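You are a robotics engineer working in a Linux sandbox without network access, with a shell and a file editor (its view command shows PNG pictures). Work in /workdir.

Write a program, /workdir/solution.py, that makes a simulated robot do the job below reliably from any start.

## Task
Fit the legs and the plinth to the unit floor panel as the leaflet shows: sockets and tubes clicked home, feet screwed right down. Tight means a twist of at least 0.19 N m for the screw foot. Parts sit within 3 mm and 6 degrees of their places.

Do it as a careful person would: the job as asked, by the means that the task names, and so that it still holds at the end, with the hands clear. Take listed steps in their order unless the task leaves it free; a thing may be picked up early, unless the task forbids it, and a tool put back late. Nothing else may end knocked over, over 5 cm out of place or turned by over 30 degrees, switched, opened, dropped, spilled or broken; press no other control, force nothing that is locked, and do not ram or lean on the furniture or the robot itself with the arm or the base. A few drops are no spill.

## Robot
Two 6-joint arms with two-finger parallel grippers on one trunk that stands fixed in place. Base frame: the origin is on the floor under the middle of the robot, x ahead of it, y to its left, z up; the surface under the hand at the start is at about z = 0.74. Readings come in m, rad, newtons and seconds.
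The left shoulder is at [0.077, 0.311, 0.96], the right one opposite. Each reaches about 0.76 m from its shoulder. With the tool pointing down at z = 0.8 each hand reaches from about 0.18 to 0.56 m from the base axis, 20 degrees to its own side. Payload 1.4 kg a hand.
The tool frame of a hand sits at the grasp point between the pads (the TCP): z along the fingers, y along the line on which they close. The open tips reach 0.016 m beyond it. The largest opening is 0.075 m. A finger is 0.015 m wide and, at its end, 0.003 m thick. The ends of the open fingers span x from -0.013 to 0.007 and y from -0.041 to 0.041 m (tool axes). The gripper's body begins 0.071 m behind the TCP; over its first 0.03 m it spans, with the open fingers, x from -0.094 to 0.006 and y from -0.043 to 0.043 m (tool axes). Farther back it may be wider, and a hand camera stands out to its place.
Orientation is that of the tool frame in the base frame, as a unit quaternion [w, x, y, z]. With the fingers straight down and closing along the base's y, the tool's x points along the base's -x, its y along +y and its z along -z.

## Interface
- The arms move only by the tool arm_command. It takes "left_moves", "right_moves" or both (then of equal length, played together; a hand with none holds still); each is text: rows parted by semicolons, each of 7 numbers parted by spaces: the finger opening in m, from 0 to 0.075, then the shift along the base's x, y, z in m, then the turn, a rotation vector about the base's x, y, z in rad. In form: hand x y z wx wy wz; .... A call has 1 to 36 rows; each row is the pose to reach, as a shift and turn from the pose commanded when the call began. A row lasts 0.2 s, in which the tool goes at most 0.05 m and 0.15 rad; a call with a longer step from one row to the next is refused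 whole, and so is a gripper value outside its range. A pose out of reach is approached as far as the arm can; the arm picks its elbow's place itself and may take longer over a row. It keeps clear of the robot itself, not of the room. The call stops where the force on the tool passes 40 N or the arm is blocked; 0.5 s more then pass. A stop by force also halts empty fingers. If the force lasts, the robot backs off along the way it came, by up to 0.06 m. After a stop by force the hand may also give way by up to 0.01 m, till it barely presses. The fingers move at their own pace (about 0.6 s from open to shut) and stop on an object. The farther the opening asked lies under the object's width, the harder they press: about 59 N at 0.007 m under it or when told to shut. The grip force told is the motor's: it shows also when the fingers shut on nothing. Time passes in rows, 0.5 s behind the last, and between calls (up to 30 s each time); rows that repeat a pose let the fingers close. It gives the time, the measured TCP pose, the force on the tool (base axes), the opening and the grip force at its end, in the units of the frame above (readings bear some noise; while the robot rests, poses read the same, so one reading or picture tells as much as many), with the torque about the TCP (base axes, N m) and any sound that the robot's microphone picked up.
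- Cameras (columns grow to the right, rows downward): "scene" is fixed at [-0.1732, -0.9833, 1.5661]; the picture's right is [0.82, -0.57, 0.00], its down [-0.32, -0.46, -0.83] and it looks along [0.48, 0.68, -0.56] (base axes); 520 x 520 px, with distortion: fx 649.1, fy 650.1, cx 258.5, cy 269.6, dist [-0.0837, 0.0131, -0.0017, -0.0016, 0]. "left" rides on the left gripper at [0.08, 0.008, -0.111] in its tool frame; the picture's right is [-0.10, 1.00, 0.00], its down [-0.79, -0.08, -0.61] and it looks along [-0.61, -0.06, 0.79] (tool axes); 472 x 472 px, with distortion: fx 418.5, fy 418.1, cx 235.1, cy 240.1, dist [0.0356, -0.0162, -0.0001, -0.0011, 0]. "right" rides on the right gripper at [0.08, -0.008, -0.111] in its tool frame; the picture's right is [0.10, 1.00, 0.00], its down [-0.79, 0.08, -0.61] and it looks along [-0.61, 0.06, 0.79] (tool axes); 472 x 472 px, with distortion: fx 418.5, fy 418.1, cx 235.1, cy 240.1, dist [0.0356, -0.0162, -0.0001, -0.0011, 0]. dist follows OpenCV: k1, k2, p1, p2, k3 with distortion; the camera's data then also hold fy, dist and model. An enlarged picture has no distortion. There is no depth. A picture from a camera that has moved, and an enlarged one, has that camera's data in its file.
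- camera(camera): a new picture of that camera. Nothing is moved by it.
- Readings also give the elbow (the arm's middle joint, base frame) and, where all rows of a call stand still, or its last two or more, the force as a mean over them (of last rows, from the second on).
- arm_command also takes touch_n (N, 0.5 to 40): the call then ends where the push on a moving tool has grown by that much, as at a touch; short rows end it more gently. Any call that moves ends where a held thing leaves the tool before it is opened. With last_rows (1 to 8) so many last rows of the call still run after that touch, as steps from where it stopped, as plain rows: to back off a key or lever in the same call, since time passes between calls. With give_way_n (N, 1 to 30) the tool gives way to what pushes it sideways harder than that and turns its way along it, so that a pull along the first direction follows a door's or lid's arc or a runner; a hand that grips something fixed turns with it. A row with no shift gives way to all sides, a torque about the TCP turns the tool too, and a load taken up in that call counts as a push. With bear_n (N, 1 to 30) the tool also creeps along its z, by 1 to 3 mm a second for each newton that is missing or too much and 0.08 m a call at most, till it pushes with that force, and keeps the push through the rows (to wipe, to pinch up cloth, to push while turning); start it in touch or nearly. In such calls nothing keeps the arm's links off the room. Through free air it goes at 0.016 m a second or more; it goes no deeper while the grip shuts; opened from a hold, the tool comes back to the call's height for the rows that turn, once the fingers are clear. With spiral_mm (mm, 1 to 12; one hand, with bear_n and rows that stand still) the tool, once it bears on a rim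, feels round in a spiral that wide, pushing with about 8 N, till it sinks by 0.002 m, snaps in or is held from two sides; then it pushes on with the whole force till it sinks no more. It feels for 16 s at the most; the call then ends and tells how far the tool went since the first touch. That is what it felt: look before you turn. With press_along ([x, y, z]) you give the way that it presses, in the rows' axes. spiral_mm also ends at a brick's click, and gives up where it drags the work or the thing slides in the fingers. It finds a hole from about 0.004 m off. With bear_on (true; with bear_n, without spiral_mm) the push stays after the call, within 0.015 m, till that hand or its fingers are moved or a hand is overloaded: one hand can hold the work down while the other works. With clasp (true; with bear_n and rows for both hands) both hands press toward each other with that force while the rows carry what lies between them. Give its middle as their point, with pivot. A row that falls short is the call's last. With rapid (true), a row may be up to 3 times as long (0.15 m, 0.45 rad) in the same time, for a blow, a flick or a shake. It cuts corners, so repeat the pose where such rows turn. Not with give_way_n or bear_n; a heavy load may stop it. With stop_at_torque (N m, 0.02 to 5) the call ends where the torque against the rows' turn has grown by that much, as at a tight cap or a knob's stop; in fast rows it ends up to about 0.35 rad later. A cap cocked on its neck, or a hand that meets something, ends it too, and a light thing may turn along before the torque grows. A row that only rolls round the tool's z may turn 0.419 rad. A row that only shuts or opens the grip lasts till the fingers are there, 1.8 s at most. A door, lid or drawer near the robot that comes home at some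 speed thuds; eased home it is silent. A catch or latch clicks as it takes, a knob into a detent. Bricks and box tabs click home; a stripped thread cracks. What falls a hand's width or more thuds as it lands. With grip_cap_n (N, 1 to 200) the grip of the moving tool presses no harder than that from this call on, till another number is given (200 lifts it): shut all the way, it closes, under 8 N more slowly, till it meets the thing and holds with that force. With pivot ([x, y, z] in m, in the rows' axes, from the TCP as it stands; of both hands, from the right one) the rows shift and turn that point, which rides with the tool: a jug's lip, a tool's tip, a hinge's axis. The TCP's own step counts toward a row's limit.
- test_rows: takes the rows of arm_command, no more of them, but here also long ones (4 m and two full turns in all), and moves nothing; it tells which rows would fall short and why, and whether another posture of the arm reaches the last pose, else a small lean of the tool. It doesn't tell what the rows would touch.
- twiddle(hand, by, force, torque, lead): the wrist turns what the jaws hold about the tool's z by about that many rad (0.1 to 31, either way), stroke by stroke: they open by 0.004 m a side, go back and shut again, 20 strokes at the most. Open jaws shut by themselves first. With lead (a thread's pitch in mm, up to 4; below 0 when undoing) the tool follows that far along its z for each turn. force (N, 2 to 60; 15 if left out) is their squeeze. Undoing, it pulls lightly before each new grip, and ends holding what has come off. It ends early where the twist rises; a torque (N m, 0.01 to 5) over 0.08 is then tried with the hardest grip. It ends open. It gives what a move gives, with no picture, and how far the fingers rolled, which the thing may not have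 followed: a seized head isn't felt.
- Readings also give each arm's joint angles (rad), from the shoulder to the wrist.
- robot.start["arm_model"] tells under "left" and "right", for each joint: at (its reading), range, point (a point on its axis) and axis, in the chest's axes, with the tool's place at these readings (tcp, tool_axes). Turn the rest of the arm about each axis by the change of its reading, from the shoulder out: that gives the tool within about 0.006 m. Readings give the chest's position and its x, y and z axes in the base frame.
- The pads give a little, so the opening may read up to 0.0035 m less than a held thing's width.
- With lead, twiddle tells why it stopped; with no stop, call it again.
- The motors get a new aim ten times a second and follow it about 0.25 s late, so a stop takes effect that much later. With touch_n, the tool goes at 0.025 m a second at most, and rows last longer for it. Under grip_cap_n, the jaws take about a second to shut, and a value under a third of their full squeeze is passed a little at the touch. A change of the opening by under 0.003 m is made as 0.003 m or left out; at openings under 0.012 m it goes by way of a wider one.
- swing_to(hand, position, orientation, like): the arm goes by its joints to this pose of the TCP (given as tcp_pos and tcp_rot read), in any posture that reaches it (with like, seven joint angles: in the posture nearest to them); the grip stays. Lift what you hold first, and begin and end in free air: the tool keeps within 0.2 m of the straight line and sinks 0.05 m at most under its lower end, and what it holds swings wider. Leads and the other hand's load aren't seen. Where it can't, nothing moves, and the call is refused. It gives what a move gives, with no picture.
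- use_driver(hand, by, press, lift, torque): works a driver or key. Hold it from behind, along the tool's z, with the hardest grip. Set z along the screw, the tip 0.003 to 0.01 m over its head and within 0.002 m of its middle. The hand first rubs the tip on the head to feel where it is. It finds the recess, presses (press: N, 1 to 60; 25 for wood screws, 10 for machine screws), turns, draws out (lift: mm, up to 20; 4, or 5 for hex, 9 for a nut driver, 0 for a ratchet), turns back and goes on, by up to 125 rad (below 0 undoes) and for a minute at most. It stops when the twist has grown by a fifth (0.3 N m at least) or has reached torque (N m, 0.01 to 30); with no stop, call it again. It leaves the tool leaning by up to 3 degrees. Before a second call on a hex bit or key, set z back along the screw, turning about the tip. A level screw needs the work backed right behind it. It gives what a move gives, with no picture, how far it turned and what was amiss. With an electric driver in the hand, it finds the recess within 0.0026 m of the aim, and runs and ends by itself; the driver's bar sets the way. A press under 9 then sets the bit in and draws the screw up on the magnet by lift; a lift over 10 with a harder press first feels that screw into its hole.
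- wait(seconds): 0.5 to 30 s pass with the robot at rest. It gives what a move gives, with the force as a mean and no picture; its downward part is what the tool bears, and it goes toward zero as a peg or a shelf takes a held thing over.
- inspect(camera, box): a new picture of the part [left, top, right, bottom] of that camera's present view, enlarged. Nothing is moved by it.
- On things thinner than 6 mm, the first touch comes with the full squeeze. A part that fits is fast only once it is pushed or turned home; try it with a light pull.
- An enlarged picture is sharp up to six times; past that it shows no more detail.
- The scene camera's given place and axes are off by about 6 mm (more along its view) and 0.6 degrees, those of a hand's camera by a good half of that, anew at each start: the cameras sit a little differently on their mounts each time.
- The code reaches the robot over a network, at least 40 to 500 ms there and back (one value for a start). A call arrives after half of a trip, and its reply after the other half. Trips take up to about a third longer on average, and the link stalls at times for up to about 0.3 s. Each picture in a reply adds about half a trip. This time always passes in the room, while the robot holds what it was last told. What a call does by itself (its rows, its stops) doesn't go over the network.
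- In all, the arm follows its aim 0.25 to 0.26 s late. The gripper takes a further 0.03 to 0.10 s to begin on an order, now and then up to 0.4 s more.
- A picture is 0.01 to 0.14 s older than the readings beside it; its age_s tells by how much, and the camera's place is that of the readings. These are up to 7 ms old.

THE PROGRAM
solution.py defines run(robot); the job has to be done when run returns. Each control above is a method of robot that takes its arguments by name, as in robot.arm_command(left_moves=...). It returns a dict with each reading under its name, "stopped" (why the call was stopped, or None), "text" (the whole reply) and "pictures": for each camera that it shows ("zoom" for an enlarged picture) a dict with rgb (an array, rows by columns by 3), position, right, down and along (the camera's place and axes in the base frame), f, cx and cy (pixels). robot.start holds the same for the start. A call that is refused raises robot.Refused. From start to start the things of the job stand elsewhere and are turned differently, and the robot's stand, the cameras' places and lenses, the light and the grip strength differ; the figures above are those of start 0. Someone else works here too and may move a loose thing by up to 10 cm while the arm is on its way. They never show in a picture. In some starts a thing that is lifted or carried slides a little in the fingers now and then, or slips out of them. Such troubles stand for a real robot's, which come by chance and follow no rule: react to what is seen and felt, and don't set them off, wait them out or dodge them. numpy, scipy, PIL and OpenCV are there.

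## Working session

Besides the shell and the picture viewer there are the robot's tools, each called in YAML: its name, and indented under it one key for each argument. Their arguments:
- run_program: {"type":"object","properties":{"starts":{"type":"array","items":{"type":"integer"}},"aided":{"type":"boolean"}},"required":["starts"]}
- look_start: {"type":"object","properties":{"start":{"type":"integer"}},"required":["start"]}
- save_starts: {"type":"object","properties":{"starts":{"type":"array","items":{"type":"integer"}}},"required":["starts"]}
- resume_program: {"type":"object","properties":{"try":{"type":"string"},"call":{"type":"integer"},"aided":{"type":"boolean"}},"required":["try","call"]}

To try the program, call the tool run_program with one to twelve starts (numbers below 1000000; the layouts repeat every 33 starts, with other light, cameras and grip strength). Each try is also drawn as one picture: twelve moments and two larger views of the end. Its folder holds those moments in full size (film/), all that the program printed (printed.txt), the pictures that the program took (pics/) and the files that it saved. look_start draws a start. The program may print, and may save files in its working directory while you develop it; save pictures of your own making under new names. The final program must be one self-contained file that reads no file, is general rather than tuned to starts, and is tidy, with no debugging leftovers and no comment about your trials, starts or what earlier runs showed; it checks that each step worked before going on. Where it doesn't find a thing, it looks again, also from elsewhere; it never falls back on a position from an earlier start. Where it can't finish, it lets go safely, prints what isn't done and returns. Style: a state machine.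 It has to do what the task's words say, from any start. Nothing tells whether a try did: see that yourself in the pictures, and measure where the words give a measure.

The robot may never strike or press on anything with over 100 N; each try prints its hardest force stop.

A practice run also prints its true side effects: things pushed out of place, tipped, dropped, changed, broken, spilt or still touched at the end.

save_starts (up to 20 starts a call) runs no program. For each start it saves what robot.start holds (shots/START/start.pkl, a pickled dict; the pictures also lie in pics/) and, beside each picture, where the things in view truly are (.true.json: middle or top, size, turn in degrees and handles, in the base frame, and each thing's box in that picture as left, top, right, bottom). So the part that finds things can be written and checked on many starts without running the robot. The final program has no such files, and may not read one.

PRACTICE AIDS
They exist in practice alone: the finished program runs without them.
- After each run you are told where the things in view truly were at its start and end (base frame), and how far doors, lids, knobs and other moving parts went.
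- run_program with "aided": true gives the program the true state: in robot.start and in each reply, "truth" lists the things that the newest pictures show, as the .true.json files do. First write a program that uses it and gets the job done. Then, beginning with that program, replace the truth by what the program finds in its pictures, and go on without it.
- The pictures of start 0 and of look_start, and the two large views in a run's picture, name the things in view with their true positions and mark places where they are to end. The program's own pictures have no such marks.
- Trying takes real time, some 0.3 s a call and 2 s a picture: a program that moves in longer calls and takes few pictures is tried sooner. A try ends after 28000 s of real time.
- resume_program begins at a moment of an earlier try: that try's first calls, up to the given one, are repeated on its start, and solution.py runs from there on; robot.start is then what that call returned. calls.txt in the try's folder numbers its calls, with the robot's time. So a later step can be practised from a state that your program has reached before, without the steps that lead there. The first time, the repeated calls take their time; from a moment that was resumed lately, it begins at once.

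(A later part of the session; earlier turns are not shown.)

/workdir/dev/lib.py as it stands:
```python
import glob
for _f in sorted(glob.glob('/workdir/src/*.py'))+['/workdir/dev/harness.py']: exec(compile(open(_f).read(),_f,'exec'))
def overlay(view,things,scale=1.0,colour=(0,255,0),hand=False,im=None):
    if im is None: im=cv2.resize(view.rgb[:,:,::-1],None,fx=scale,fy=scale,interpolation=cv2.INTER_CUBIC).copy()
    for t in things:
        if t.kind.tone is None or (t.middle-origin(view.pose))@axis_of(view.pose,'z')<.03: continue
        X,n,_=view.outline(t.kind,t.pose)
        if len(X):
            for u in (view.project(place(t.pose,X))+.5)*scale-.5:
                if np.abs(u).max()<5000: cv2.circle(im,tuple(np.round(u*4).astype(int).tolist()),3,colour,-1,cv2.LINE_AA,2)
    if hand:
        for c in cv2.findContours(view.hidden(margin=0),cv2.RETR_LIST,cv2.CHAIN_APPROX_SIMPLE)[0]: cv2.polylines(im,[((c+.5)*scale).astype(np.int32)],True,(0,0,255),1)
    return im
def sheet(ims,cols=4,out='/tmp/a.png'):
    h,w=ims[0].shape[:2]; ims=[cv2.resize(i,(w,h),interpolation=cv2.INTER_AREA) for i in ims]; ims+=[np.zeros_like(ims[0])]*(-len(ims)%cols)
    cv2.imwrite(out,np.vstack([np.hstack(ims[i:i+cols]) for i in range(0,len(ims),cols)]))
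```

```bash
cd /workdir && cat src/00_head* src/20_arm* src/30_things* src/50_planner*
```

```text
"""Fits the legs and the plinth to the unit floor panel, in the order of the leaflet."""
import itertools

import cv2
import numpy as np
from scipy.optimize import least_squares
from scipy.spatial.transform import Rotation

cv2.setNumThreads(1)
DEG = np.pi / 180
UP = np.array([0.0, 0.0, 1.0])
TABLE = 0.74
CHANCE = np.random.default_rng(0)


class Setback(Exception):
    """A step did not work; where: the place at which things are no longer as they were believed to be."""

    def __init__(self, why, where=None):
        super().__init__(why)
        self.where = where
# ---------------------------------------------------------------- the arms

UPPER_ARM = 0.264
FOREARM = np.array([0.245, 0.06])
WRIST = 0.074
HAND = shift(0.1663, 0, -0.044) @ spin("y", np.pi / 2)
LOWEST = np.array([-2.0, -1.0, -1.5, -1.536, -1.536, -2.059])
HIGHEST = np.array([2.0, 2.0, 1.45, 1.536, 1.536, 2.059])
STIFFNESS = np.array([80.0, 80.0, 80.0, 10.0, 10.0, 10.0])
OPEN = 0.075


class Arm:
    """Kinematics of one arm, and the gap between its readings, its commands and where it truly is.

    The links lie off the readings by an offset, by sag under their weight and by play in the gears.
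    aim is the command that stands. The readings trail it by a droop and by up to a dead band; lag says how much of
    that (-1 to 1) is taken up, and more is a push on something. push is the force and torque that the tool is to
    put on what it touches.
    """

    GEAR_PLAY = np.array([0.14, 0.09, 0.03, 0.0, 0.07, 0.02]) * DEG
    FRICTION = np.array([0.38, 0.3, 0.55, 0.68, 0.72, 0.74]) * DEG
    LOAD_FRICTION = np.array([0, 0.125, 0.08, 0.45, 0.8, 0]) * DEG
    DROOP_GAIN = np.array([0.05, 0.35, 0.45, 0.5, 0.15, 0.1])

    def __init__(self, name, start):
        self.name = name
        self.side = 1 if name == "left" else -1
        self.base = np.array([0.06, 0.3 * self.side, 0.96])
        self.offset, self.droop, self.stiction = np.zeros(6), np.zeros(6), np.ones(6)
        self.flex = np.array([0.05, 0.05, 0.05, 1.0, 0.7, 0.7]) * DEG
        self.opening = OPEN
        self.load, self.held_width = None, 0.0
        self.push = None
        self.note(start)
        self.aim, self.unsure = self.read, np.full(6, 0.1)
        self.given_mount = inverse(self.forward(self.read)) @ camera_pose(start["pictures"][name])
        self.mount = self.given_mount

    def note(self, reply):
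        q = reply[self.name + "_joint angles"]
        self.read = np.array([-self.side * q[0], q[1], q[3] - np.pi / 2, q[4],
                              self.side * (q[5] - np.pi / 2), -self.side * q[6]])
        self.force = np.array(reply[self.name + "_force"])
        self.torque = np.array(reply[self.name + "_ft_torque"])
        self.width = reply[self.name + "_gripper_width"]

    def links(self, joints):
        """The frames behind each joint, and the tool's."""
        q = np.moveaxis(joints, -1, 0)
        steps = [shift(*self.base) @ spin("z", q[0]), shift(0.02) @ spin("y", q[1]),
                 shift(z=UPPER_ARM) @ spin("y", q[2]), shift(FOREARM[0], 0, FOREARM[1]) @ spin("y", q[3]),
                 shift(WRIST) @ spin("z", q[4]), spin("x", q[5]), HAND]
        return list(itertools.accumulate(steps, np.matmul))

    def forward(self, joints):
        return self.links(joints)[-1]

    def solve(self, tool):
        """Joint angles for tool poses, and how far (rad) they keep from all limits; below 0: out of reach."""
        wrist = tool @ inverse(HAND)
        x, y, z = np.moveaxis(origin(wrist) - self.base, -1, 0)
        swing = np.arctan2(y, x)
        m = spin("z", -swing) @ wrist
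        pitch = np.arctan2(-m[..., 2, 0], m[..., 0, 0])
        pitch = np.where(pitch < -2, pitch + 2 * np.pi, pitch)
        out, rise = np.hypot(x, y) - 0.02 - WRIST * np.cos(pitch), z + WRIST * np.sin(pitch)
        span, fore = np.hypot(out, rise), norm(FOREARM)
        at_shoulder = np.arccos(np.clip((UPPER_ARM ** 2 + span ** 2 - fore ** 2) / (2 * UPPER_ARM * span), -1, 1))
        at_wrist = np.arccos(np.clip((fore ** 2 + span ** 2 - UPPER_ARM ** 2) / (2 * fore * span), -1, 1))
        shoulder = np.pi / 2 - np.arctan2(rise, out) - at_shoulder
        slope = np.arctan2(FOREARM[1], FOREARM[0]) - np.arctan2(rise, out) + at_wrist
        joints = np.stack([swing, shoulder, slope - shoulder, pitch - slope, np.arcsin(np.clip(m[..., 1, 0], -1, 1)),
                           np.arctan2(-m[..., 1, 2], m[..., 1, 1])], -1)
        read = joints - self.offset
        room = np.minimum(read - LOWEST, HIGHEST - read).min(-1)
        room = np.minimum(room, 1.4 - np.abs(joints[..., 4]))
        return joints, np.minimum(room, 8 * (UPPER_ARM + fore - span))

    def gravity(self, joints):
        links = self.links(joints)
        weights = [(origin(links[2]), 1.15), (origin(links[3]), 0.75), (origin(links[4]), 0.55),
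                   (origin(links[5]) + 0.06 * axis_of(links[5], "x"), 0.7)]
        moments = [sum(np.sum(axis_of(links[j], axis) * np.cross(at - origin(links[j]), -9.81 * mass * UP), -1)
                       for at, mass in weights[min(max(j - 1, 0), 3):]) for j, axis in enumerate("zyyyzx")]
        return np.stack(moments, -1)

    def moments(self, joints, push):
        """The joint torques that make the tool push with a force and a torque."""
        links = self.links(joints)
        return np.stack([np.sum(axis_of(link, axis) * (np.cross(origin(links[-1]) - origin(link), push[:3]) + push[3:]), -1)
                         for link, axis in zip(links, "zyyyzx")], -1)

    def bias(self, joints):
        return self.offset + self.flex * self.gravity(joints)

    def band(self, joints):
        return self.stiction * (self.FRICTION + self.LOAD_FRICTION * np.abs(self.gravity(joints)))

    def slack(self, lag):
        return -self.GEAR_PLAY * np.clip(lag, -1, 1)

    def true(self, read, lag):
        strain = self.flex * STIFFNESS * self.band(read) * (lag - np.clip(lag, -1.3, 1.3))
        return read + self.bias(read + self.offset) + self.slack(lag) - strain

    @property
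    def joints(self):
        return self.true(self.read, self.lag)

    @property
    def tool(self):
        return self.forward(self.joints)

    @property
    def lag(self):
        return (self.aim - self.read - self.droop) / self.band(self.read)

    @property
    def span(self):
        """How far the fingers will be apart."""
        return self.width if self.load else self.opening

    def aims(self, path):
        """Commands that take the links along a path of true joint angles, and the lag at each."""
        joints = np.vstack([self.joints, path])
        wanted = joints - self.bias(joints)
        lags = [np.clip(self.lag, -1.3, 1.3)]
        for step in np.diff(wanted, axis=0):
            lags.append(np.clip(lags[-1] + step / (0.08 * DEG), np.minimum(lags[-1], -1), np.maximum(lags[-1], 1)))
        lags = np.array(lags)
        aims = wanted - self.slack(lags) + lags * self.band(wanted) + self.droop
        if self.push is not None:
            aims += (1 / STIFFNESS + self.flex) * self.moments(joints, self.push)
        aims[0] = self.aim
        return aims, lags

    def observe(self, reply, aim, lag):
        """Takes the readings after a command, and learns from the joints that it dragged through free air.

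        After a stop (no aim) the robot commands about the pose it has got to.
        """
        before = self.read
        self.note(reply)
        if aim is None:
            self.aim, self.unsure = self.read, np.full(6, 0.8)
            return
        self.aim = aim
        dragged = (np.abs(self.read - before) > 0.3 * DEG) & (np.abs(lag) > 0.95) & (self.push is None)
        miss = dragged * (self.lag - np.sign(lag))
        if np.abs(miss).max() > 2.5:
            self.unsure = np.full(6, 0.8)
        self.aim = aim - self.unsure * miss * self.band(self.read)
        miss = (1 - self.unsure) * np.clip(miss, -1, 1)
        self.droop = self.droop + self.DROOP_GAIN * miss * self.band(self.read)
        self.stiction = self.stiction * (1 + 0.05 * miss * np.sign(lag))
        self.unsure = np.maximum(self.unsure / (1 + dragged * self.unsure), 0.04)


def drive(robot, paths, hold=2, **options):
    """Sends arms along paths of true joint angles (of equal length) and returns the last reply."""
    plans = {arm: np.hstack(arm.aims(np.atleast_2d(path))) for arm, path in paths.items()}
    needs = []
    for arm, plan in plans.items():
        tools = arm.forward(plan[:, :6])
        steps = between(tools[:-1], tools[1:])
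        needs += [norm(steps[:, :3]) / 0.045, norm(steps[:, 3:]) / 0.135]
    counts = np.max(needs, 0).astype(int) + 1
    ticks = np.concatenate([[0]] + [k + np.arange(1, n + 1) / n for k, n in enumerate(counts)] + [[len(counts)] * hold])
    plans = {arm: np.array([np.interp(ticks, np.arange(len(plan)), column) for column in plan.T]).T
             for arm, plan in plans.items()}
    for first in range(0, len(ticks) - 1, 36):
        last = min(first + 36, len(ticks) - 1)
        moves = {}
        for arm, plan in plans.items():
            tools = arm.forward(plan[first:last + 1, :6])
            moves[arm.name + "_moves"] = as_rows(arm.opening, between(tools[0], tools[1:]))
        reply = robot.arm_command(**moves, **options)
        unknown = reply["stopped"] or "out of reach" in reply["text"] or "bear_n" in options
        for arm, plan in plans.items():
            arm.observe(reply, None if unknown else plan[last, :6], plan[last, 6:])
        if reply["stopped"]:
            break
    return reply


def as_rows(opening, twists):
    return "; ".join(" ".join(f"{value:.5f}" for value in (opening, *twist)) for twist in twists)


def camera_pose(picture):
    pose = shift(*picture["position"])
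    pose[:3, :3] = Rotation.from_matrix(np.c_[picture["right"], picture["down"], picture["along"]]).as_matrix()
    return pose
# ---------------------------------------------------------------- the things, as sets of convex pieces

class Piece:
    """A box in the frame of its thing, given in mm."""

    def __init__(self, xs, ys, zs):
        bounds = np.array([xs, ys, zs]) / 1000
        self.centre, self.half = bounds.mean(1), np.abs(bounds[:, 1] - bounds[:, 0]) / 2
        self.corners = self.skin = self.centre + self.half * list(itertools.product((-1, 1), repeat=3))

    def beyond(self, offset):
        return offset - self.half

    def distance(self, points):
        beyond = self.beyond(np.abs(points - self.centre))
        return norm(np.maximum(beyond, 0)) + np.minimum(beyond.max(-1), 0)


class Drum(Piece):
    """An upright cylinder; foot and crown say how far in and how far along its two rims are cut back."""

    def __init__(self, radius, low, high, x=0, y=0, foot=(0.6, 0.6), crown=(0.6, 0.6)):
        super().__init__((x - radius, x + radius), (y - radius, y + radius), (low, high))
        around = np.c_[np.cos(np.arange(40) * np.pi / 20), np.sin(np.arange(40) * np.pi / 20)]
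        rings = [(radius - foot[0], low), (radius, low + foot[1]), (radius, high - crown[1]), (radius - crown[0], high)]
        self.corners = np.vstack([np.c_[r * around + (x, y), np.full(40, z)] for r, z in rings]) / 1000
        self.skin = self.corners[40:120:5]

    def beyond(self, offset):
        return np.stack([norm(offset[..., :2]) - self.half[0], offset[..., 2] - self.half[2]], -1)


class Kind:
    """A sort of thing. looks: the parts of it whose outlines show in pictures; rests: the tilts at which it lies still."""

    def __init__(self, name, tone, pieces, rests=(0,), looks=None):
        self.name, self.tone, self.pieces, self.rests, self.looks = name, tone, pieces, rests, looks or [self]
        self.corners = np.vstack([piece.corners for piece in pieces])
        self.middle = (self.corners.min(0) + self.corners.max(0)) / 2
        self.radius = norm(self.corners - self.middle).max()
        self.skin = np.vstack([piece.skin for piece in pieces])

    def resting(self, x, y, floor, yaw=0.0, tilt=0.0):
        """The pose on a floor, with the middle over x, y."""
        pose = spin("z", yaw) @ spin("y", tilt) @ shift(*-self.middle)
        return moved(pose, (x, y, floor - place(pose, self.corners)[:, 2].min()))


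class Thing:
    def __init__(self, kind, pose):
        self.kind, self.pose = kind, pose
        self.seat, self.home, self.turned, self.vote = None, False, 0.0, 0.0

    @property
    def middle(self):
        return place(self.pose, self.kind.middle[None])[0]


# Panel: origin in the middle of its top, y to the plinth side. Socket: origin under the flange. Tube: origin at the
# closed end. Foot: origin at the end of the thread. Clip: origin under the ring, y to the eye. Plinth: origin in the
# middle of its face's lower edge, pins toward -y.
HOLES = np.array([(-0.105, 0.048, 0), (0.105, 0.048, 0), (-0.105, -0.075, 0), (0.105, -0.075, 0)])
HOLE_RADIUS = 0.0075
PANEL = Kind("panel", "wood", [Piece((-150, 150), (-115, 115), (-18, 0))])
HOLDER = Kind("holder", "wood", [Piece((-80, 80), (-80, 80), (-22, 0))])
SOCKET = Kind("socket", "black", [Drum(7, -12, 0), Drum(28, 0, 3.2, foot=(0, 0), crown=(0, 0)),
                                  Drum(21.1, 3, 24, crown=(1, 1))], (0, 30, 109, 180))
TUBE = Kind("tube", "black", [Drum(16, 0, 100)], (0, 90))
FOOT = Kind("foot", "black", [Drum(11.9, 0, 16, foot=(1.8, 1.8)), Drum(16, 16, 27),
                              Drum(27.2, 26.5, 40, foot=(0.2, 0.2), crown=(7, 1.6))], (0, 59, 90, 180))
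CLIP = Kind("clip", "grey", [Drum(20.8, 0, 16, foot=(0.2, 0.2), crown=(0.2, 0.2)), Piece((-5, 5), (19, 31), (0, 16)),
                             Drum(7.75, 0, 16, y=37, foot=(0.2, 0.2), crown=(0.2, 0.2))])
BRACKETS = Kind("brackets", "pale", [piece for x in (-105, 105) for piece in (
    Piece((x - 11, x + 11), (-1.5, 0), (38, 64)), Piece((x - 4.8, x + 4.8), (-14.3, 0), (41.5, 51)),
    Drum(3, 26.3, 42, x, -9.5, foot=(1.2, 1.5)))])
BOARD = Kind("board", "navy", [Piece((-150, 150), (0, 16), (0, 120))])
PLINTH = Kind("plinth", "navy", BOARD.pieces + BRACKETS.pieces, looks=[BOARD, BRACKETS])
# How high over the panel each part sits when it is home, and how far it has then gone in.
SEATS = {SOCKET: (0.0, 0.012), TUBE: (0.0048, 0.0192), CLIP: (0.024, 0.0808), FOOT: (0.0888, 0.016)}
THREAD_LENGTH, THREAD_PITCH = 0.009, 0.003
PLINTH_SEAT = shift(y=0.0945)
PLATFORM = Kind("platform", None, [Piece((-110, 165), (-425, 425), (700, 835)), Drum(35, 830, 1600, x=-70),
                                   Drum(55, 830, 1000, 60, -300), Drum(55, 830, 1000, 60, 300)])
UNSEEN = Kind("unseen things", None, [Piece((150, 1100), (-800, 800), (700, 885)), Piece((640, 1100), (-800, 800), (700, 1100))])
UNSEEN_WALL = Kind("unseen wall", None, [Piece((-400, 1100), (590, 800), (700, 1600))])
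ROOM = Kind("walls and leaflet", None, [Piece((-900, 700), (745, 900), (0, 900)), Piece((520, 700), (-900, 900), (0, 900)),
                                        Piece((295, 520), (-230, 230), (0, 80)), Piece((335, 520), (-230, 230), (0, 330))])
# ---------------------------------------------------------------- keeping clear

def hand_balls():
    """Balls that cover the shut fingers, the gripper and its camera: centres, radii, and the side each opens to."""
    back, across = grid([0, 0.08, 0.17, 0.28, 0.42, 0.58, 0.76, 0.93], [0, 0.5, 1])
    radius = 0.0018 + 0.007 * back
    finger = np.c_[0.006 - radius - across * (0.018 + 0.054 * back - 2 * radius), radius, 0.0142 - 0.085 * back, radius]
    finger = np.vstack([finger, finger[back > 0.4] + np.outer(back[back > 0.4], (0, 0.01, 0, 0))])
    x, y = grid([-0.08, -0.056, -0.032, -0.008], [-0.031, 0, 0.031])
    rest = np.vstack([np.c_[x, y, np.full(12, -0.086), np.full(12, 0.022)], (-0.044, 0, -0.125, 0.04),
                      (-0.044, 0, -0.165, 0.04), (0.092, 0.008, -0.126, 0.022), (0.092, -0.008, -0.126, 0.022),
                      (0.055, 0, -0.132, 0.012), (0.02, 0, -0.138, 0.012)])
    balls = np.vstack([finger, finger * (1, -1, 1, 1), rest])
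    return balls[:, :3], balls[:, 3], np.repeat([1, -1, 0], [len(finger), len(finger), len(rest)])


BALLS, RADII, JAW_SIDES = hand_balls()


def arm_balls(links):
    """Centres of balls along the wrist and forearm."""
    elbow, joint, wrist = (origin(links[k]) for k in (2, 3, 4))
    motor = wrist + 0.06 * axis_of(links[3], "z")
    return np.stack([motor, joint, (2 * joint + elbow) / 3, (joint + 2 * elbow) / 3, elbow], -2)


def room_around(points, radii, things, floor=TABLE):
    """The least distance of each set of balls from the floor and the things; 0.05 at most."""
    least = np.minimum((points[..., 2] - radii).min(-1) - floor, 0.05)
    for thing in things:
        near = norm(points - thing.middle) - radii < thing.kind.radius + least[..., None]
        if near.any():
            local = place(inverse(thing.pose), points[near])
            gaps = np.full(near.shape, np.inf)
            gaps[near] = np.min([piece.distance(local) for piece in thing.kind.pieces], 0)
            least = np.minimum(least, (gaps - radii).min(-1))
    return least


def balls_of(arm, joints, opening=None, load=None):
    """Centres and radii of balls that cover the arm and its load (a thing in the tool's frame)."""
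    links = arm.links(joints)
    opening = np.asarray(arm.span if opening is None else opening)
    points = [place(links[-1], BALLS + opening[..., None, None] * np.outer(JAW_SIDES, (0, 0.5, 0))), arm_balls(links)]
    if load:
        points.append(place(links[-1] @ load.pose, load.kind.skin))
    points = np.concatenate(points, -2)
    return points, np.pad(np.append(RADII, [0.05] * 5), (0, points.shape[-2] - len(RADII) - 5))


def clearance(arm, joints, things, opening=None, load=None):
    return room_around(*balls_of(arm, joints, opening, load), things)


def arm_as_thing(arm, joints=None):
    """The arm and its load, with room to spare."""
    links = arm.links(arm.joints if joints is None else joints)
    hand = [(-0.02, 0, -0.04), (-0.04, 0, -0.13), (0.07, 0, -0.12)] + ([arm.load.middle] if arm.load else [])
    centres = np.vstack([place(links[-1], np.array(hand)), arm_balls(links)]) * 1000
    radii = [65] * 3 + [45] * (len(hand) - 3) + [65] * 5
    return Thing(Kind("arm", None, [Drum(r, z - r, z + r, x, y) for (x, y, z), r in zip(centres, radii)]), shift())


def hand_as_thing(arm):
    """The hand as another camera sees it."""
    gap = 500 * arm.span
    fingers = [Piece((-11 - 55 * back, 7), (side * gap, side * (gap + 4 + 24 * back)), (16 - 87 * back, 34 - 87 * back))
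               for back in (0.2, 0.4, 0.6, 0.8, 1.0) for side in (1, -1)]
    body = [Piece((-94, 8), (-48, 48), (-104, -69)), Drum(42, -220, -100, x=-44), Piece((0, 114), (-28, 28), (-148, -104))]
    return Thing(Kind("hand", None, fingers + body), arm.tool)


def joint_line(arm, corners, step=0.04):
    """Joint angles along straight pieces between the corners, without the first."""
    path = []
    for start, end in zip(corners[:-1], corners[1:]):
        tools = arm.forward(np.linspace(start, end, 6))
        steps = between(tools[:-1], tools[1:])
        count = int(5 * max(norm(steps[:, :3]).max(), 0.33 * norm(steps[:, 3:]).max()) / step) + 1
        path.append(np.linspace(start, end, count + 1)[1:])
    return np.vstack(path)


def route(arm, goal, things, margin=0.018):
    """A path of joint angles to the goal that keeps clear of the things, or None."""
    start = arm.joints
    ends = clearance(arm, np.array([start, goal]), things, load=arm.load)
    places = origin(arm.forward(np.array([start, goal])))

    def is_clear(corners):
        path = joint_line(arm, corners, 0.012)
        away = norm(origin(arm.forward(path))[:, None] - places)
        needed = np.minimum(margin, (ends - 0.002 + 0.15 * away).min(1))
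        return np.all(clearance(arm, path, things, load=arm.load) > needed)

    def raised(joints, by):
        """The hand that much higher, drawn in and tilted as far as it takes."""
        tool, outward = arm.forward(joints), spin("z", joints[0])
        for inward, tilt in sorted(itertools.product((0, 0.03, 0.07, 0.14), np.arange(0, 0.9, 0.15)),
                                   key=lambda pair: pair[0] + pair[1] / 4):
            twist = np.r_[by * UP - inward * axis_of(outward, "x"), -tilt * axis_of(outward, "y")]
            found, room = arm.solve(twisted(tool, twist, origin(tool)))
            if room > 0.02:
                return found
        return joints

    if is_clear([start, goal]):
        return joint_line(arm, [start, goal])
    rises = (0, 0.04, 0.08, 0.13, 0.19, 0.26)
    tops = [[raised(end, by) if by else end for by in rises] for end in (start, goal)]
    for i, j in sorted(itertools.product(range(len(rises)), repeat=2), key=sum)[1:]:
        if is_clear([start, tops[0][i], tops[1][j], goal]):
            return joint_line(arm, [start, tops[0][i], tops[1][j], goal])
    for _ in range(60):
        i, j = CHANCE.integers(0, 4, 2)
        via = np.clip((tops[0][4] + tops[1][4]) / 2 + CHANCE.normal(0, 0.35, 6), LOWEST + 0.15, HIGHEST - 0.15)
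        if is_clear([start, tops[0][i], via, tops[1][j], goal]):
            return joint_line(arm, [start, tops[0][i], via, tops[1][j], goal])
    return None


def viewpoints(arm, points, distances, things, count=1500, pixel=(0.0, -0.15), margin=0.03):
    """Free postures, drawn by lot, whose hand camera looks at one of the points."""
    aims = np.atleast_2d(points)[CHANCE.integers(0, len(np.atleast_2d(points)), count)]
    bearing = np.arctan2(aims[:, 1] - arm.base[1], aims[:, 0] - arm.base[0])
    tools = (pointing(bearing + CHANCE.uniform(-0.9, 0.9, count), CHANCE.uniform(-0.5, 0.7, count))
             @ spin("z", CHANCE.uniform(-1.3, 1.3, count)))
    cameras = tools @ arm.mount
    sights = cameras[:, :3, :3] @ np.append(pixel, 1)
    tools = moved(tools, aims - sights * CHANCE.uniform(*distances, (count, 1)) - origin(cameras))
    joints, room = arm.solve(tools)
    apart = np.minimum(*(norm((origin(poses) - arm.base)[:, :2]) for poses in (tools, tools @ arm.mount)))
    joints = joints[(room > 0.08) & (apart > 0.13)]
    return joints[clearance(arm, joints, things, load=arm.load) > margin]
```

```bash
cd /workdir && cat src/55_grips*; cat dev/s.sh dev/tr.sh; dev/s.sh 039_start45 20 75
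```

```text
# ---------------------------------------------------------------- grips, and the moves that bring a part to its seat

PAD = np.array([-0.003, 0.0, 0.008])
YAWS = spin("z", np.arange(0, 360, 10) * DEG)
LIFT = 0.02
HOVER = 0.008
FUSSY = 5.0
DRAG_OPENING = 0.056
# The tilts at which a part may be left for a new grip. A foot that leans only a little rights itself.
LEANING_RESTS = {SOCKET: (30, 109), TUBE: (90,), CLIP: (), FOOT: (12, 59, 90)}


def across(heights, tilts, width, pad=PAD, drawback=0.0):
    """Grips that close across a thing's axis at these heights: tool poses as the fingers come, tool poses once the
    thing has settled between them, the thing's widths, and what speaks against each."""
    heights, tilts = np.broadcast_arrays(heights, tilts)
    poses = shift(z=heights) @ pointing(0, tilts * DEG) @ shift(*-np.array(pad))
    return poses, poses, np.full(len(tilts), width), np.full(len(tilts), drawback)


def by_the_rim():
    """The same for grips on both faces of a foot's plate. They reach far, as the hand can lie low on its side."""
    tilts, rolls = grid((90, 78, 72, 66, 102, 108, 114), (-90, 90))
    coming, settled = (shift(-0.0185, 0, 0.0332) @ pointing(0, tilt * DEG) @ spin("z", rolls * DEG) @ shift(0.003, 0, -0.016)
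                       for tilt in (tilts, 90))
    return coming, settled, np.full(len(tilts), 0.0135), 0.5 + (tilts - 90) ** 2 / 180


def grips_on(kind):
    """The grips on a kind of part, in its frame; the poses are laid out as turns about its axis by styles."""
    gentle, steep, under = np.arange(-40, 61, 5), np.arange(70, 121, 10), np.arange(130, 231, 10)
    raised = 0.003 * np.minimum(np.abs(gentle) / 25, 1)
    if kind is SOCKET:
        families = [across(0.0225 + raised, gentle, 0.042), across(0.016, np.r_[steep, -steep, -50, -60], 0.042),
                    across(0.004, under, 0.056)]
    elif kind is TUBE:
        families = [across(*grid([0.025, 0.05, 0.075], np.arange(0, 360, 10)), 0.032)]
    elif kind is CLIP:
        families = [across(0.0115 + raised, gentle, 0.042)]
    else:
        families = [across(0.032, np.r_[gentle, steep, -steep, -50, -60], 0.055), across(0.028, under, 0.055), by_the_rim()]
    coming, settled, widths, drawbacks = (np.concatenate(column) for column in zip(*families))
    return YAWS[:, None] @ coming, YAWS[:, None] @ settled, widths, drawbacks


GRIPS = {kind: grips_on(kind) for kind in SEATS}


def opening_for(width):
    return np.minimum(width + 0.022, OPEN)


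def way_out(tools, rise):
    """The tool poses above, along the faces of the pads, and farther out, to look from."""
    up = unit(UP - axis_of(tools, "y") * tools[..., 2, 1:2])
    back = up - axis_of(tools, "z")
    risen = moved(tools, rise * up)
    return risen, moved(risen, 0.04 * back / np.maximum(norm(back), 0.1)[..., None])


def effort(arm, tools, rise, things, openings, fussy=1.0, spare=1.0):
    """How awkward it is to work at the tool poses and to come and go; infinite where there is too little to spare."""
    costs = np.full(tools.shape[:-2], np.inf)
    able = (arm.solve(tools)[1] > 0.03 * spare) & (tools[..., 2, 2] < 0)
    tools, openings = tools[able], np.broadcast_to(openings, able.shape)[able]
    joints, room = arm.solve(np.array([tools, *way_out(tools, rise)]))
    room, balls = room.min(0), balls_of(arm, joints, openings)
    below = room_around(*balls, [thing for thing in things if thing.kind.tone == "wood"]).min(0)
    beside = room_around(*balls, [thing for thing in things if thing.kind.tone != "wood"], 0).min(0)
    cost = (fussy * (lean_of(tools @ spin("x", np.pi)) ** 2 + 3 * tools[:, 2, 1] ** 2) + 0.1 * norm(joints[0, :, 4:]) ** 2
            + 0.03 / np.maximum(room, 0.01) + 2 * np.maximum(1 - below / 0.008, 0) ** 2 + 2 * np.maximum(1 - beside / 0.011, 0) ** 2)
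    costs[able] = np.where((room > 0.03 * spare) & (np.minimum(below, beside) > 0.004 * spare - 0.003), cost, np.inf)
    return costs


class Station:
    """A pose at which a part is taken or left, with the effort of each grip (arms by turns by styles).

    role: "seat", "rest", "source", or "cramped source", where the fingers open only a little wider than the part and
    may brush its neighbours. Grips with a drawback do not serve at a seat.
    """

    def __init__(self, arms, part, things, role):
        self.pose, self.final, cramped = part.pose, role == "seat", role == "cramped source"
        rise, fussy = (SEATS[part.kind][1] + HOVER, FUSSY) if self.final else (LIFT, 1.0)
        coming, settled, widths, drawbacks = GRIPS[part.kind]
        styles = (drawbacks == 0) | (not self.final)
        self.openings = widths + 0.011 if cramped else opening_for(widths)
        self.taking = np.full((len(arms),) + coming.shape[:2], np.inf)
        self.taking[..., styles] = drawbacks[styles] + [
            effort(arm, part.pose @ coming[:, styles], rise, things + [part], self.openings[styles] - 0.003 * cramped, fussy,
                   1 - 0.7 * cramped) for arm in arms]
        alike = np.argmin(norm((settled[0, :, None] - coming[0]).reshape(len(widths), -1, 16)), 1)
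        self.leaving = self.taking if part.kind is CLIP else self.taking.min(1, keepdims=True)[..., alike] + lean_of(part.pose)


class Move:
    """The easiest way to bring a part from one station to another in one grip."""

    def __init__(self, arms, part, start, end):
        costs = start.taking + end.leaving
        hand, turn, style = np.unravel_index(np.argmin(costs), costs.shape)
        coming, settled, widths, _ = GRIPS[part.kind]
        self.grip, self.hold = coming[turn, style], settled[turn, style]
        self.width, self.opening = widths[style], start.openings[style]
        self.cost, self.arm, self.part, self.goal, self.final = costs.min(), arms[hand], part, end.pose, end.final


def free_spots(arms, panel, things):
    """A few places on the panel and on the table where there is room to leave a part."""
    x, y = grid(np.arange(-0.14, 0.2, 0.02), np.arange(-0.6, 0.61, 0.02))
    spots = np.c_[x + panel[0, 3], y + panel[1, 3], np.full(len(x), TABLE)]
    inward = np.min(PANEL.pieces[0].half[:2] - np.abs(place(inverse(panel), spots)[:, :2]), 1)
    spots[inward > 0.055, 2] = panel[2, 3]
    room = np.full(len(spots), 0.09)
    for thing in things:
        heights = (0.005, 0.03) if thing.kind is not PANEL else (0.012,)
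        gaps = np.min([piece.distance(place(inverse(thing.pose), spots + height * UP))
                       for piece in thing.kind.pieces for height in heights], 0)
        room = np.minimum(room, np.where((thing.kind is PANEL) & (inward > 0.055), 1, gaps))
    room[norm(spots[:, None] - place(panel, HOLES)).min(1) < 0.045] = 0
    wishes = [(0.4, 0.0)] + [arm.base[:2] + (out, 0) for arm in arms for out in (0.3, 0.48)]
    best = {int(np.argmax(np.where(room > 0.04, 4 * room - norm(spots[:, :2] - wish), -9))) for wish in wishes}
    return [spots[k] for k in sorted(best) if room[k] > 0.04]


def rests_at(kind, spots, tilts):
    """Poses in which a part may be left at the spots."""
    return [kind.resting(*spot, turn * DEG, tilt * DEG) for spot in spots for tilt in tilts
            for turn in (range(0, 360, 60) if kind is CLIP or tilt % 180 else [0])]


def plan_move(arms, parts, seat, panel, things, role):
    """The first move of the easiest way to bring one of the parts to the seat, by way of rests where need be; or None."""
    kind = parts[0].kind
    goal = Station(arms, Thing(kind, seat), things, "seat")
    starts = [Station(arms, part, [thing for thing in things if thing is not part], role) for part in parts]
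    stations, onward, ways = [goal], [0.0], []
    spots = free_spots(arms, panel, things)
    for tilts, enough in (((), 0.0), ((0,), 1.8), (LEANING_RESTS[kind], 4.0)):
        if ways and ways[0][0] < goal.leaving.min() + enough:
            break
        stations += [Station(arms, Thing(kind, pose), things, "rest") for pose in rests_at(kind, spots, tilts)]
        steps = np.array([[np.min(start.taking + end.leaving) + 0.7 for end in stations] for start in stations])
        onward = np.append(0, np.full(len(stations) - 1, np.inf))
        for _ in range(3):
            onward = np.minimum(onward, (steps + onward).min(1))
        moves = [(Move(arms, part, start, end), rest) for part, start in zip(parts, starts) for end, rest in zip(stations, onward)]
        ways = sorted(((move.cost + rest, move) for move, rest in moves if move.cost + rest < np.inf), key=lambda way: way[0])
    return ways[0][1] if ways else None


def plan_drag(arms, tubes, things):
    """The easiest way to draw a lying tube sideways with the open fingers held high, from where they can't get round it:
    the arm, and its tool poses at the start and the end; or None."""
    ways = []
    for tube, arm, sign in itertools.product(tubes, arms, (1, -1)):
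        others = [thing for thing in things if thing is not tube]
        by = 0.025 * sign * np.cross(UP, axis_of(tube.pose, "z"))
        line = place(tube.pose, np.outer(np.linspace(0, 0.1, 11), UP))
        before, after = (room_around(line + share * by, 0.0, others, 0)[()] for share in (0, 1))
        if lean_of(tube.pose) > 1 and after > before + 0.008:
            tilts, turns = grid(np.arange(-20, 51, 10) * DEG, (0, np.pi))
            along = np.arctan2(*axis_of(tube.pose, "z")[1::-1])
            starts = shift(*tube.middle + 0.017 * UP) @ pointing(along + turns, tilts) @ shift(*-PAD)
            ends = moved(starts, 1.5 * by)
            costs = sum(effort(arm, tools, LIFT, others, DRAG_OPENING, spare=0.3) for tools in (starts, ends)) - 50 * after
            ways.append((costs.min(), arm, starts[np.argmin(costs)], ends[np.argmin(costs)]))
    best = min(ways, key=lambda way: way[0], default=(np.inf,))
    return best[1:] if best[0] < np.inf else None
#!/bin/bash
# s.sh run_start from to [grep -v pattern]
awk -v a=$2 -v b=$3 '{n=substr($1,2)+0} n>=a&&n<=b' /workdir/runs/$1/trace.txt | grep -Ev "${4:-XXXX}" | cut -c1-${W:-125}
#!/bin/bash
# tr.sh [run folder prefix] [grep pattern]: print traces
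cd /workdir/runs; p=${1:-$(ls | tail -1 | cut -c1-3)}
for d in ${p}*; do echo "== $d"; grep -E "${2:-.}" $d/trace.txt | cut -c1-${W:-170}; done
[75 117s] calibrated [ 0.468 -0.056  0.758] -7 28 [1.7 2.8]
```

```bash
cd /workdir && W=190 dev/s.sh 039_start45 76 330 | head -90; cat dev/lg.py
```

```text
[116 187s]   former []
[116 187s]   ends [ 0.39 -0.34  0.79] 8.3000
[116 187s]   ends [ 0.39 -0.25  0.76] 3.6000
[116 187s]   ends [0.39 0.22 0.76] -2.6000
[116 187s]   ends [0.38 0.14 0.76] -4.3000
[116 187s] survey 56 0 missing [('plinth', 0), ('socket', 0), ('socket', 0), ('socket', 1), ('socket', 0), ('foot', 0), ('tube', 0), ('foot', 0), ('tube', 90), ('tube', 90), ('tube', 90), ('
[116 187s] MOVE socket 0 right [ 0.38 -0.44  0.76] 1 tilt 1 final 0.1000
[119 207s]   relocate socket [ 2.  1. -1. -4. -4.  0.] 92 0.9800
[123 213s]   reach [-1.6  0.7 -0.7  1.9  4.7 -2. ]
[124 214s]   shut 0.0408 [-1.6  0.8 -0.7  1.9  4.7 -4.1] [-2.1 -0.5  3.1]
[127 218s]   in hand [-0.8  0.2 -0.  -1.7  8.6  1.6] 81 0.9600
[127 218s]   fitting tilt 0
[130 230s]   in hand [-0.  -0.1  0.1 -2.2 -2.8  3.4] 82 1.0000
[132 230s]   panel [-0.2 -0.2 -1.2  0.4  0.1 -1.4] 163 0.9700
[132 230s]   sight side seat 227 0.9300 held 85 0.7900 [-0.1 -0.6  0. ] meas [-0.4  1.8 -0.1] upd [-0.3  1.4 -0.3] sd [0.6 2.6 1.4]
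[132 230s]   sight own  seat 9 0.4500 held 81 0.9900 [-0.   0.1  0. ] meas [-0.3 -1.1  0.5] upd [0. 0. 0.] sd [0.6 2.6 1.4]
[133 232s]   hover [1.7 1.5] [-1.1  0.9 -0.8 -1.1  1.2  1.1]
[134 234s]   peck aim [0. 0.] at [-0.6 -1. ] sunk 7.3000 [0.8 0.9 1.8]
[136 236s]   press 10 sunk 11.0000 lean 0.4000 [-2.3 -1.1 14.9]
[137 238s]   ! arm_command None | heard: snap
[137 238s]   press 16 sunk 12.8000 lean 0.5000 [ 2.2  3.1 22.7]
[138 239s]   press 0 sunk 11.7000 lean 0.2000 [-8.  -6.1  2.5]
[142 243s]   TRUE leg socket [-0.5 -0.8  0. ] yaw -43 tilt 0 panel [0.463, -0.045] -6.0000
[142 243s] MOVE socket 1 right [ 0.48 -0.28  0.77] 0 tilt 25 final 1.6000
[145 252s]   relocate socket [ 0. -1. -2. -1. 11. -0.] 91 0.9500
[148 257s]   reach [ 0.5 -0.2  0.4  1.3  0.2 -1. ]
[149 258s]   shut 0.0406 [ 0.5 -0.3  0.4  0.9  0.2 -0.1] [ 2.3 -0.4  5. ]
[152 261s]   in hand [-1.  -0.   0.4 -5.7 13.   1.2] 79 0.8500
[152 261s]   fitting tilt 26
[155 270s]   in hand [ 0.   0.  -0.  -1.3 -0.3 -0.5] 62 0.6600
[157 270s]   panel [-0.2 -0.2 -3.   1.1 -0.3  0.1] 80 0.9200
[157 270s]   sight side seat 135 0.8400 held 93 0.6800 [ 0.  -1.2  0. ] meas [-2.3  3.9 -0.9] upd [-2.1  3.4 -1.1] sd [1.  2.6 1.3]
[157 270s]   sight own  seat 33 0.9700 held 64 0.6800 [-0.   0.6 -0. ] meas [-1.3 -3.9  1. ] upd [ 0.8 -2.5 -1.1] sd [0.6 0.6 0.6]
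[158 273s]   hover [-0.9 -0.6] [ 1.1  1.1 -1.3  1.4  1.3  1.1]
[159 275s]   peck aim [0. 0.] at [0.4 1.9] sunk -0.9000 [-1.5 -1.4  6.4]
[160 276s]   slide aim [-0.7 -3.8] at [4.  0.8] sunk -1.0000 [10.4  7.5  1.6]
[161 278s]   slide aim [-6.1 -5.6] at [4.6 1.1] sunk -1.9000 [11.1  6.9  0.8]
[164 281s]   in hand [ 0.4  0.   0.1  1.2 14.3  0.9] 60 0.6400
[166 281s]   panel [-0.1  0.2 -2.8  1.1 -0.5  0.3] 76 0.9000
[166 281s]   sight side seat 127 0.8400 held 100 0.7500 [ 0.4 -0.8  0. ] meas [-0.1  3.   1.8] upd [0.6 0.1 0.2] sd [0.5 0.7 0.5]
[166 281s]   sight own  seat 31 0.9700 held 62 0.6600 [-0.4  0.7  0.1] meas [-1.6 -1.5  2.1] upd [ 0.1 -0.2  0.1] sd [0.5 0.5 0.5]
[167 283s]   hover [1.5 1.1] [ 1.   0.8  1.6 -1.2 -1.   0.2]
[168 285s]   peck aim [ 0.  -0.5] at [3.1 0.5] sunk -0.5000 [12.9  7.1  0.4]
[171 287s]   panel [ 0.1 -0.4 -3.   0.8 -0.2  0.3] 56 1.0000
[171 287s]   sight side seat 103 0.9900 held 88 0.6800 [ 0.7 -2.3  0.1] meas [-3.3  6.9 -1.8] upd [-0.2  0.5 -0.7] sd [0.6 0.7 0.6]
[171 287s]   slide aim [-4.3 -2.4] at [-0.3 -0.6] sunk 2.0000 [12.   7.1 -1.3]
[172 289s]   slide aim [-2.6 -1.7] at [7.5 4.1] sunk -5.3000 [-8.6 -4.4  0.4]
[175 292s]   in hand [ 1.2  0.5  0.2 -5.3 22.4 -0.6] 66 0.7000
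[177 292s]   panel [-0.1 -0.2 -2.9  0.9 -0.4 -0. ] 76 0.8800
[177 292s]   sight side seat 127 0.8000 held 105 0.8000 [ 0.  -0.2  0.1] meas [0.4 3.5 1. ] upd [ 0.8  0.5 -0.3] sd [0.5 0.7 0.5]
[177 292s]   sight own  seat 29 0.9400 held 65 0.6900 [-0.1  0.4  0. ] meas [-1.7 -0.8  2.2] upd [0.  0.2 0.2] sd [0.5 0.5 0.5]
[178 295s]   hover [-9.4 -4.2] [ 0.   1.1 -1.3  1.1 -1.  -1. ]
[181 296s]   panel [-0.1  0.2 -2.9  0.9 -0.3 -0.5] 49 0.9400
[181 296s]   sight side seat 81 0.8900 held 91 0.7300 [ 0.8 -2.2  0.3] meas [-6.8  5.  -6.7] upd [-0.1  0.2 -0.3] sd [0.6 0.6 0.6]
[181 296s]   peck aim [ 0.1 -1.2] at [-12.3  -7.6] sunk 4.8000 [0.7 0.6 9.6]
[183 300s]   press 10 sunk 7.2000 lean 0.9000 [-1.6 -1.7 17.7]
[184 301s]   press 16 sunk 10.9000 lean 1.6000 [-1.8 -0.9 25. ]
[185 302s]   press 21 sunk 17.0000 lean 2.2000 [-3.   0.3 28.8]
[186 303s]   ! arm_command None | right hand out of reach, approached as far as the arm can: row 1 (row 1: the arm can't take that pose from this posture; short by 0.028 m and 0.087 rad)
[186 303s]   press 25 sunk 16.0000 lean 1.7000 [-3.2 -0.6 28.6]
[187 304s]   ! arm_command None | right hand out of reach, approached as far as the arm can: row 1 (row 1: the arm can't take that pose from this posture; short by 0.019 m and 0.052 rad)
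[187 304s]   press 29 sunk 17.5000 lean 1.8000 [-3.2 -0.8 32.2]
[188 305s]   ! arm_command None | right hand out of reach, approached as far as the arm can: row 1 (row 1: the arm can't take that pose from this posture; short by 0.033 m and 0.087 rad)
[188 305s]   press 33 sunk 17.2000 lean 1.7000 [-1.9 -0.2 35.9]
[189 306s]   press 0 sunk 17.0000 lean 1.0000 [ 2.8  1.8 29.7]
[190 308s] SETBACK insert the socket did not go home
[191 313s]   ! arm_command None | right hand out of reach, approached as far as the arm can: row 20 (row 20: the arm would meet the robot's body; short by 0.007 m and 0.017 rad)
[196 323s]   find_panel 2 [ 0.9 -1.1  0.   0.   0.   5.1] [np.float64(0.98), np.float64(0.92)]
[199 330s]   in hand [ 1.8 -0.2  0.2  3.3  9.3 -2.2] 83 0.8900
[201 334s]   ! arm_command None | heard: thud, thud
[201 334s]   down [-2.  -0.  -2.   2.1 12.2 -3.3] [ 0.3 -1.1  4.9]
[204 338s] MOVE socket 1 right [ 0.33 -0.44  0.76] 30 tilt 6 final 1.5000
[206 340s]   relocate socket [ 1.  1. -1. -3. 11. 60.] 86 0.9500
[210 346s]   reach [-0.6 -1.  -1.6  1.4  2.5 -0.9]
[211 348s]   shut 0.0405 [-0.7 -3.3 -1.3 -0.6 -2.9 -5.6] [ 4.9 -0.5 -0.2]
[214 351s]   in hand [-0.2  0.1  0.3  0.1 -6.2  0.9] 87 0.9700
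[214 351s]   fitting tilt 25
[217 362s]   in hand [-0.  -0.   0.1  1.2 -4.   0.1] 79 0.8700
[219 362s]   panel [-0.7  1.4 -3.3  1.  -1.1 -6. ] 71 0.9200
[219 362s]   sight side seat 124 0.8600 held 90 0.7300 [ 0.6 -1.1 -0.1] meas [-1.8  3.6 -1.1] upd [-1.8  3.2 -1.2] sd [0.6 2.8 1.2]
[219 362s]   sight own  seat 41 1.0000 held 78 0.8600 [-0.4  0.6 -0. ] meas [-2.  -3.6  1.3] upd [ 0.2 -2.1 -0.9] sd [0.5 0.6 0.5]
[220 364s]   hover [-4.2 -0.4] [-1.1  1.2 -1.8  1.4 -1.   0.9]
[221 366s]   peck aim [0. 0.] at [-6.1 -0.8] sunk -0.0000 [ 0.5  0.9 10. ]
[222 368s]   slide aim [7.6 0.9] at [3.4 0.1] sunk 7.3000 [-8.2 -3.8  2.2]
[224 371s]   press 10 sunk 9.3000 lean 0.3000 [-5.3 -1.5 12.4]
[225 372s]   ! arm_command None | heard: snap
[225 372s]   press 16 sunk 13.4000 lean 0.6000 [ 1.5  0.7 19.5]
[226 374s]   press 0 sunk 10.1000 lean 0.4000 [2.6 1.9 0. ]
[230 378s]   TRUE leg socket [-0.4 -0.8  0. ] yaw -62 tilt 0 panel [0.463, -0.045] -6.0000
[230 378s] MOVE socket 2 left [0.5  0.25 0.77] 0 tilt 10 final 0.5000
# lg.py run_start from to [thing] [text width]: the calls
import pickle,sys,numpy as np,re
np.set_printoptions(precision=3,suppress=True,linewidth=200)
L=pickle.load(open(f'/workdir/runs/{sys.argv[1]}/log.pkl','rb'))
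n0=int(re.match(r'\[(\d+)',open(f'/workdir/runs/{sys.argv[1]}/trace.txt').readlines()[-1]).group(1))-len(L)
last=None
for i in range(int(sys.argv[2]),int(sys.argv[3])+1):
    name,kw,d=L[i-1-n0]; h='left' if 'left_moves' in kw or kw.get('camera')=='left' else 'right'
    rows=kw.get(h+'_moves','').split(';')
    if name=='inspect': print(i,'look',kw['camera'])
    else: print(i,h,len(rows),np.array(d[h+'_tcp_pos']),d[h+'_force'],d[h+'_gripper_width'],d['stopped'] or '',' '.join(l for l in d['text'].split('\n') if not l.startswith(('left_','right_','chest','clock','left joints','right joints')))[:int(sys.argv[5]) if len(sys.argv)>5 else 100])
    if len(sys.argv)>4 and d.get('truth'):
        t=[(t['centre'],t['yaw'],t['tilt']) for t in d['truth'] if sys.argv[4] in t['name']]
        if t!=last: print('    ',t)
        last=t
```

```bash
cd /workdir && ls runs/039_start45/ | tr '\n' ' ' | cut -c1-1500; ls runs/039_start45/film; cat dev/see.py; python3 dev/lg.py 039_start45 158 172 tube 60 | cut -c1-420
```

```text
calls.txt ck_0075_survey.pkl ck_0116_choose.pkl ck_0142_choose.pkl ck_0190_recover.pkl ck_0204_choose.pkl ck_0230_choose.pkl ck_0256_choose.pkl ck_0274_choose.pkl ck_0301_choose.pkl ck_0304_recover.pkl ck_0310_survey.pkl ck_0340_choose.pkl ck_0359_choose.pkl ck_0383_choose.pkl ck_0401_choose.pkl ck_0431_choose.pkl ck_0453_choose.pkl ck_0478_choose.pkl ck_0478_recover.pkl ck_0493_survey.pkl ck_0535_choose.pkl ck_0538_recover.pkl ck_0543_survey.pkl ck_0574_choose.pkl ck_0574_recover.pkl ck_0583_survey.pkl ck_0625_choose.pkl ck_0625_recover.pkl ck_0633_survey.pkl ck_0675_choose.pkl ck_0675_recover.pkl ck_0687_survey.pkl ck_0729_choose.pkl ck_0729_recover.pkl ck_0735_survey.pkl ck_0777_choose.pkl film film.png log.pkl pics printed.txt solution.py survey_0340.pkl survey_0574.pkl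 survey_0625.pkl survey_0675.pkl survey_0729.pkl survey_0777.pkl trace.txt v_0119_relocate.pkl v_0127_hand.pkl v_0130_hand.pkl v_0132_own0.pkl v_0132_side0.pkl v_0132_side1.pkl v_0145_relocate.pkl v_0152_hand.pkl v_0155_hand.pkl v_0157_own0.pkl v_0157_side0.pkl v_0157_side1.pkl v_0164_hand.pkl v_0166_own0.pkl v_0166_side0.pkl v_0166_side1.pkl v_0171_side0.pkl v_0171_side1.pkl v_0175_hand.pkl v_0177_own0.pkl v_0177_side0.pkl v_0177_side1.pkl v_0181_side0.pkl v_0181_side1.pkl v_0196_wide0.pkl v_0196_wide1.pkl v_0199_hand.pkl v_0206_relocate.pkl v_0214_hand.pkl v_0217_hand.pkl v_0219_own0.pkl v_0219_side0.pkl v_0219_side1.pkl v_0233_relocate.pkl v_0239_hand.pkl v_0242_hand.pkl v_0244_own0.pkl v_0244_side0.pkl 
00_0s.png
01_34s.png
02_96s.png
03_145s.png
04_243s.png
05_335s.png
06_513s.png
07_703s.png
08_867s.png
09_1016s.png
10_1261s.png
11_1436s.png
# see.py cols size files... : crops of kept views around the first thing
exec(open('/workdir/dev/lib.py').read())
cols=int(sys.argv[1]); size=float(sys.argv[2]); ims=[]
for f in sys.argv[3:]:
    v,things=undump(f); im=overlay(v,things,2,hand=True)
    if size:
        p=things[0].middle; c=v.project(p[None])[0]; h=size/2*v.focal/norm(p-origin(v.pose)); im=cv2.warpAffine(im,np.float32([[100/h,0,200-200*c[0]/h],[0,100/h,200-200*c[1]/h]]),(400,400))
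    else: im=cv2.resize(im,(472,472),interpolation=cv2.INTER_AREA)
    cv2.putText(im,f.split('runs/')[-1][:-4],(2,14),0,.45,(0,0,255)); ims.append(im)
sheet(ims,cols)
158 right 5 [ 0.566 -0.008  0.807] [-11.4, -5.9, -0.5] 0.0406  
     [([0.366, 0.152, 0.756], 124.0, 90), ([0.388, -0.239, 0.756], -125.0, 90), ([0.383, 0.228, 0.756], 134.0, 90), ([0.386, -0.332, 0.79], -79.0, 0)]
159 right 6 [ 0.568 -0.007  0.801] [-1.5, -1.4, 6.4] 0.0406  
160 right 6 [ 0.572 -0.011  0.804] [10.4, 7.5, 1.6] 0.0406  
161 right 6 [ 0.57  -0.011  0.804] [11.1, 6.9, 0.8] 0.0406  
162 right 3 [ 0.576 -0.008  0.809] [-8.8, -4.1, 0.1] 0.0406  
163 right 4 [ 0.565 -0.011  0.827] [10.7, 5.8, -0.2] 0.0406  
164 look right
165 look left
166 look left
167 right 5 [ 0.569 -0.008  0.803] [2.6, -0.1, 2.0] 0.0406  
168 right 5 [ 0.57  -0.009  0.804] [12.9, 7.1, 0.4] 0.0406  
169 right 5 [ 0.566 -0.009  0.801] [12.0, 7.1, -1.3] 0.0406  
170 look left
171 look left
172 right 6 [ 0.571 -0.009  0.802] [-8.6, -4.4, 0.4] 0.0406  
```

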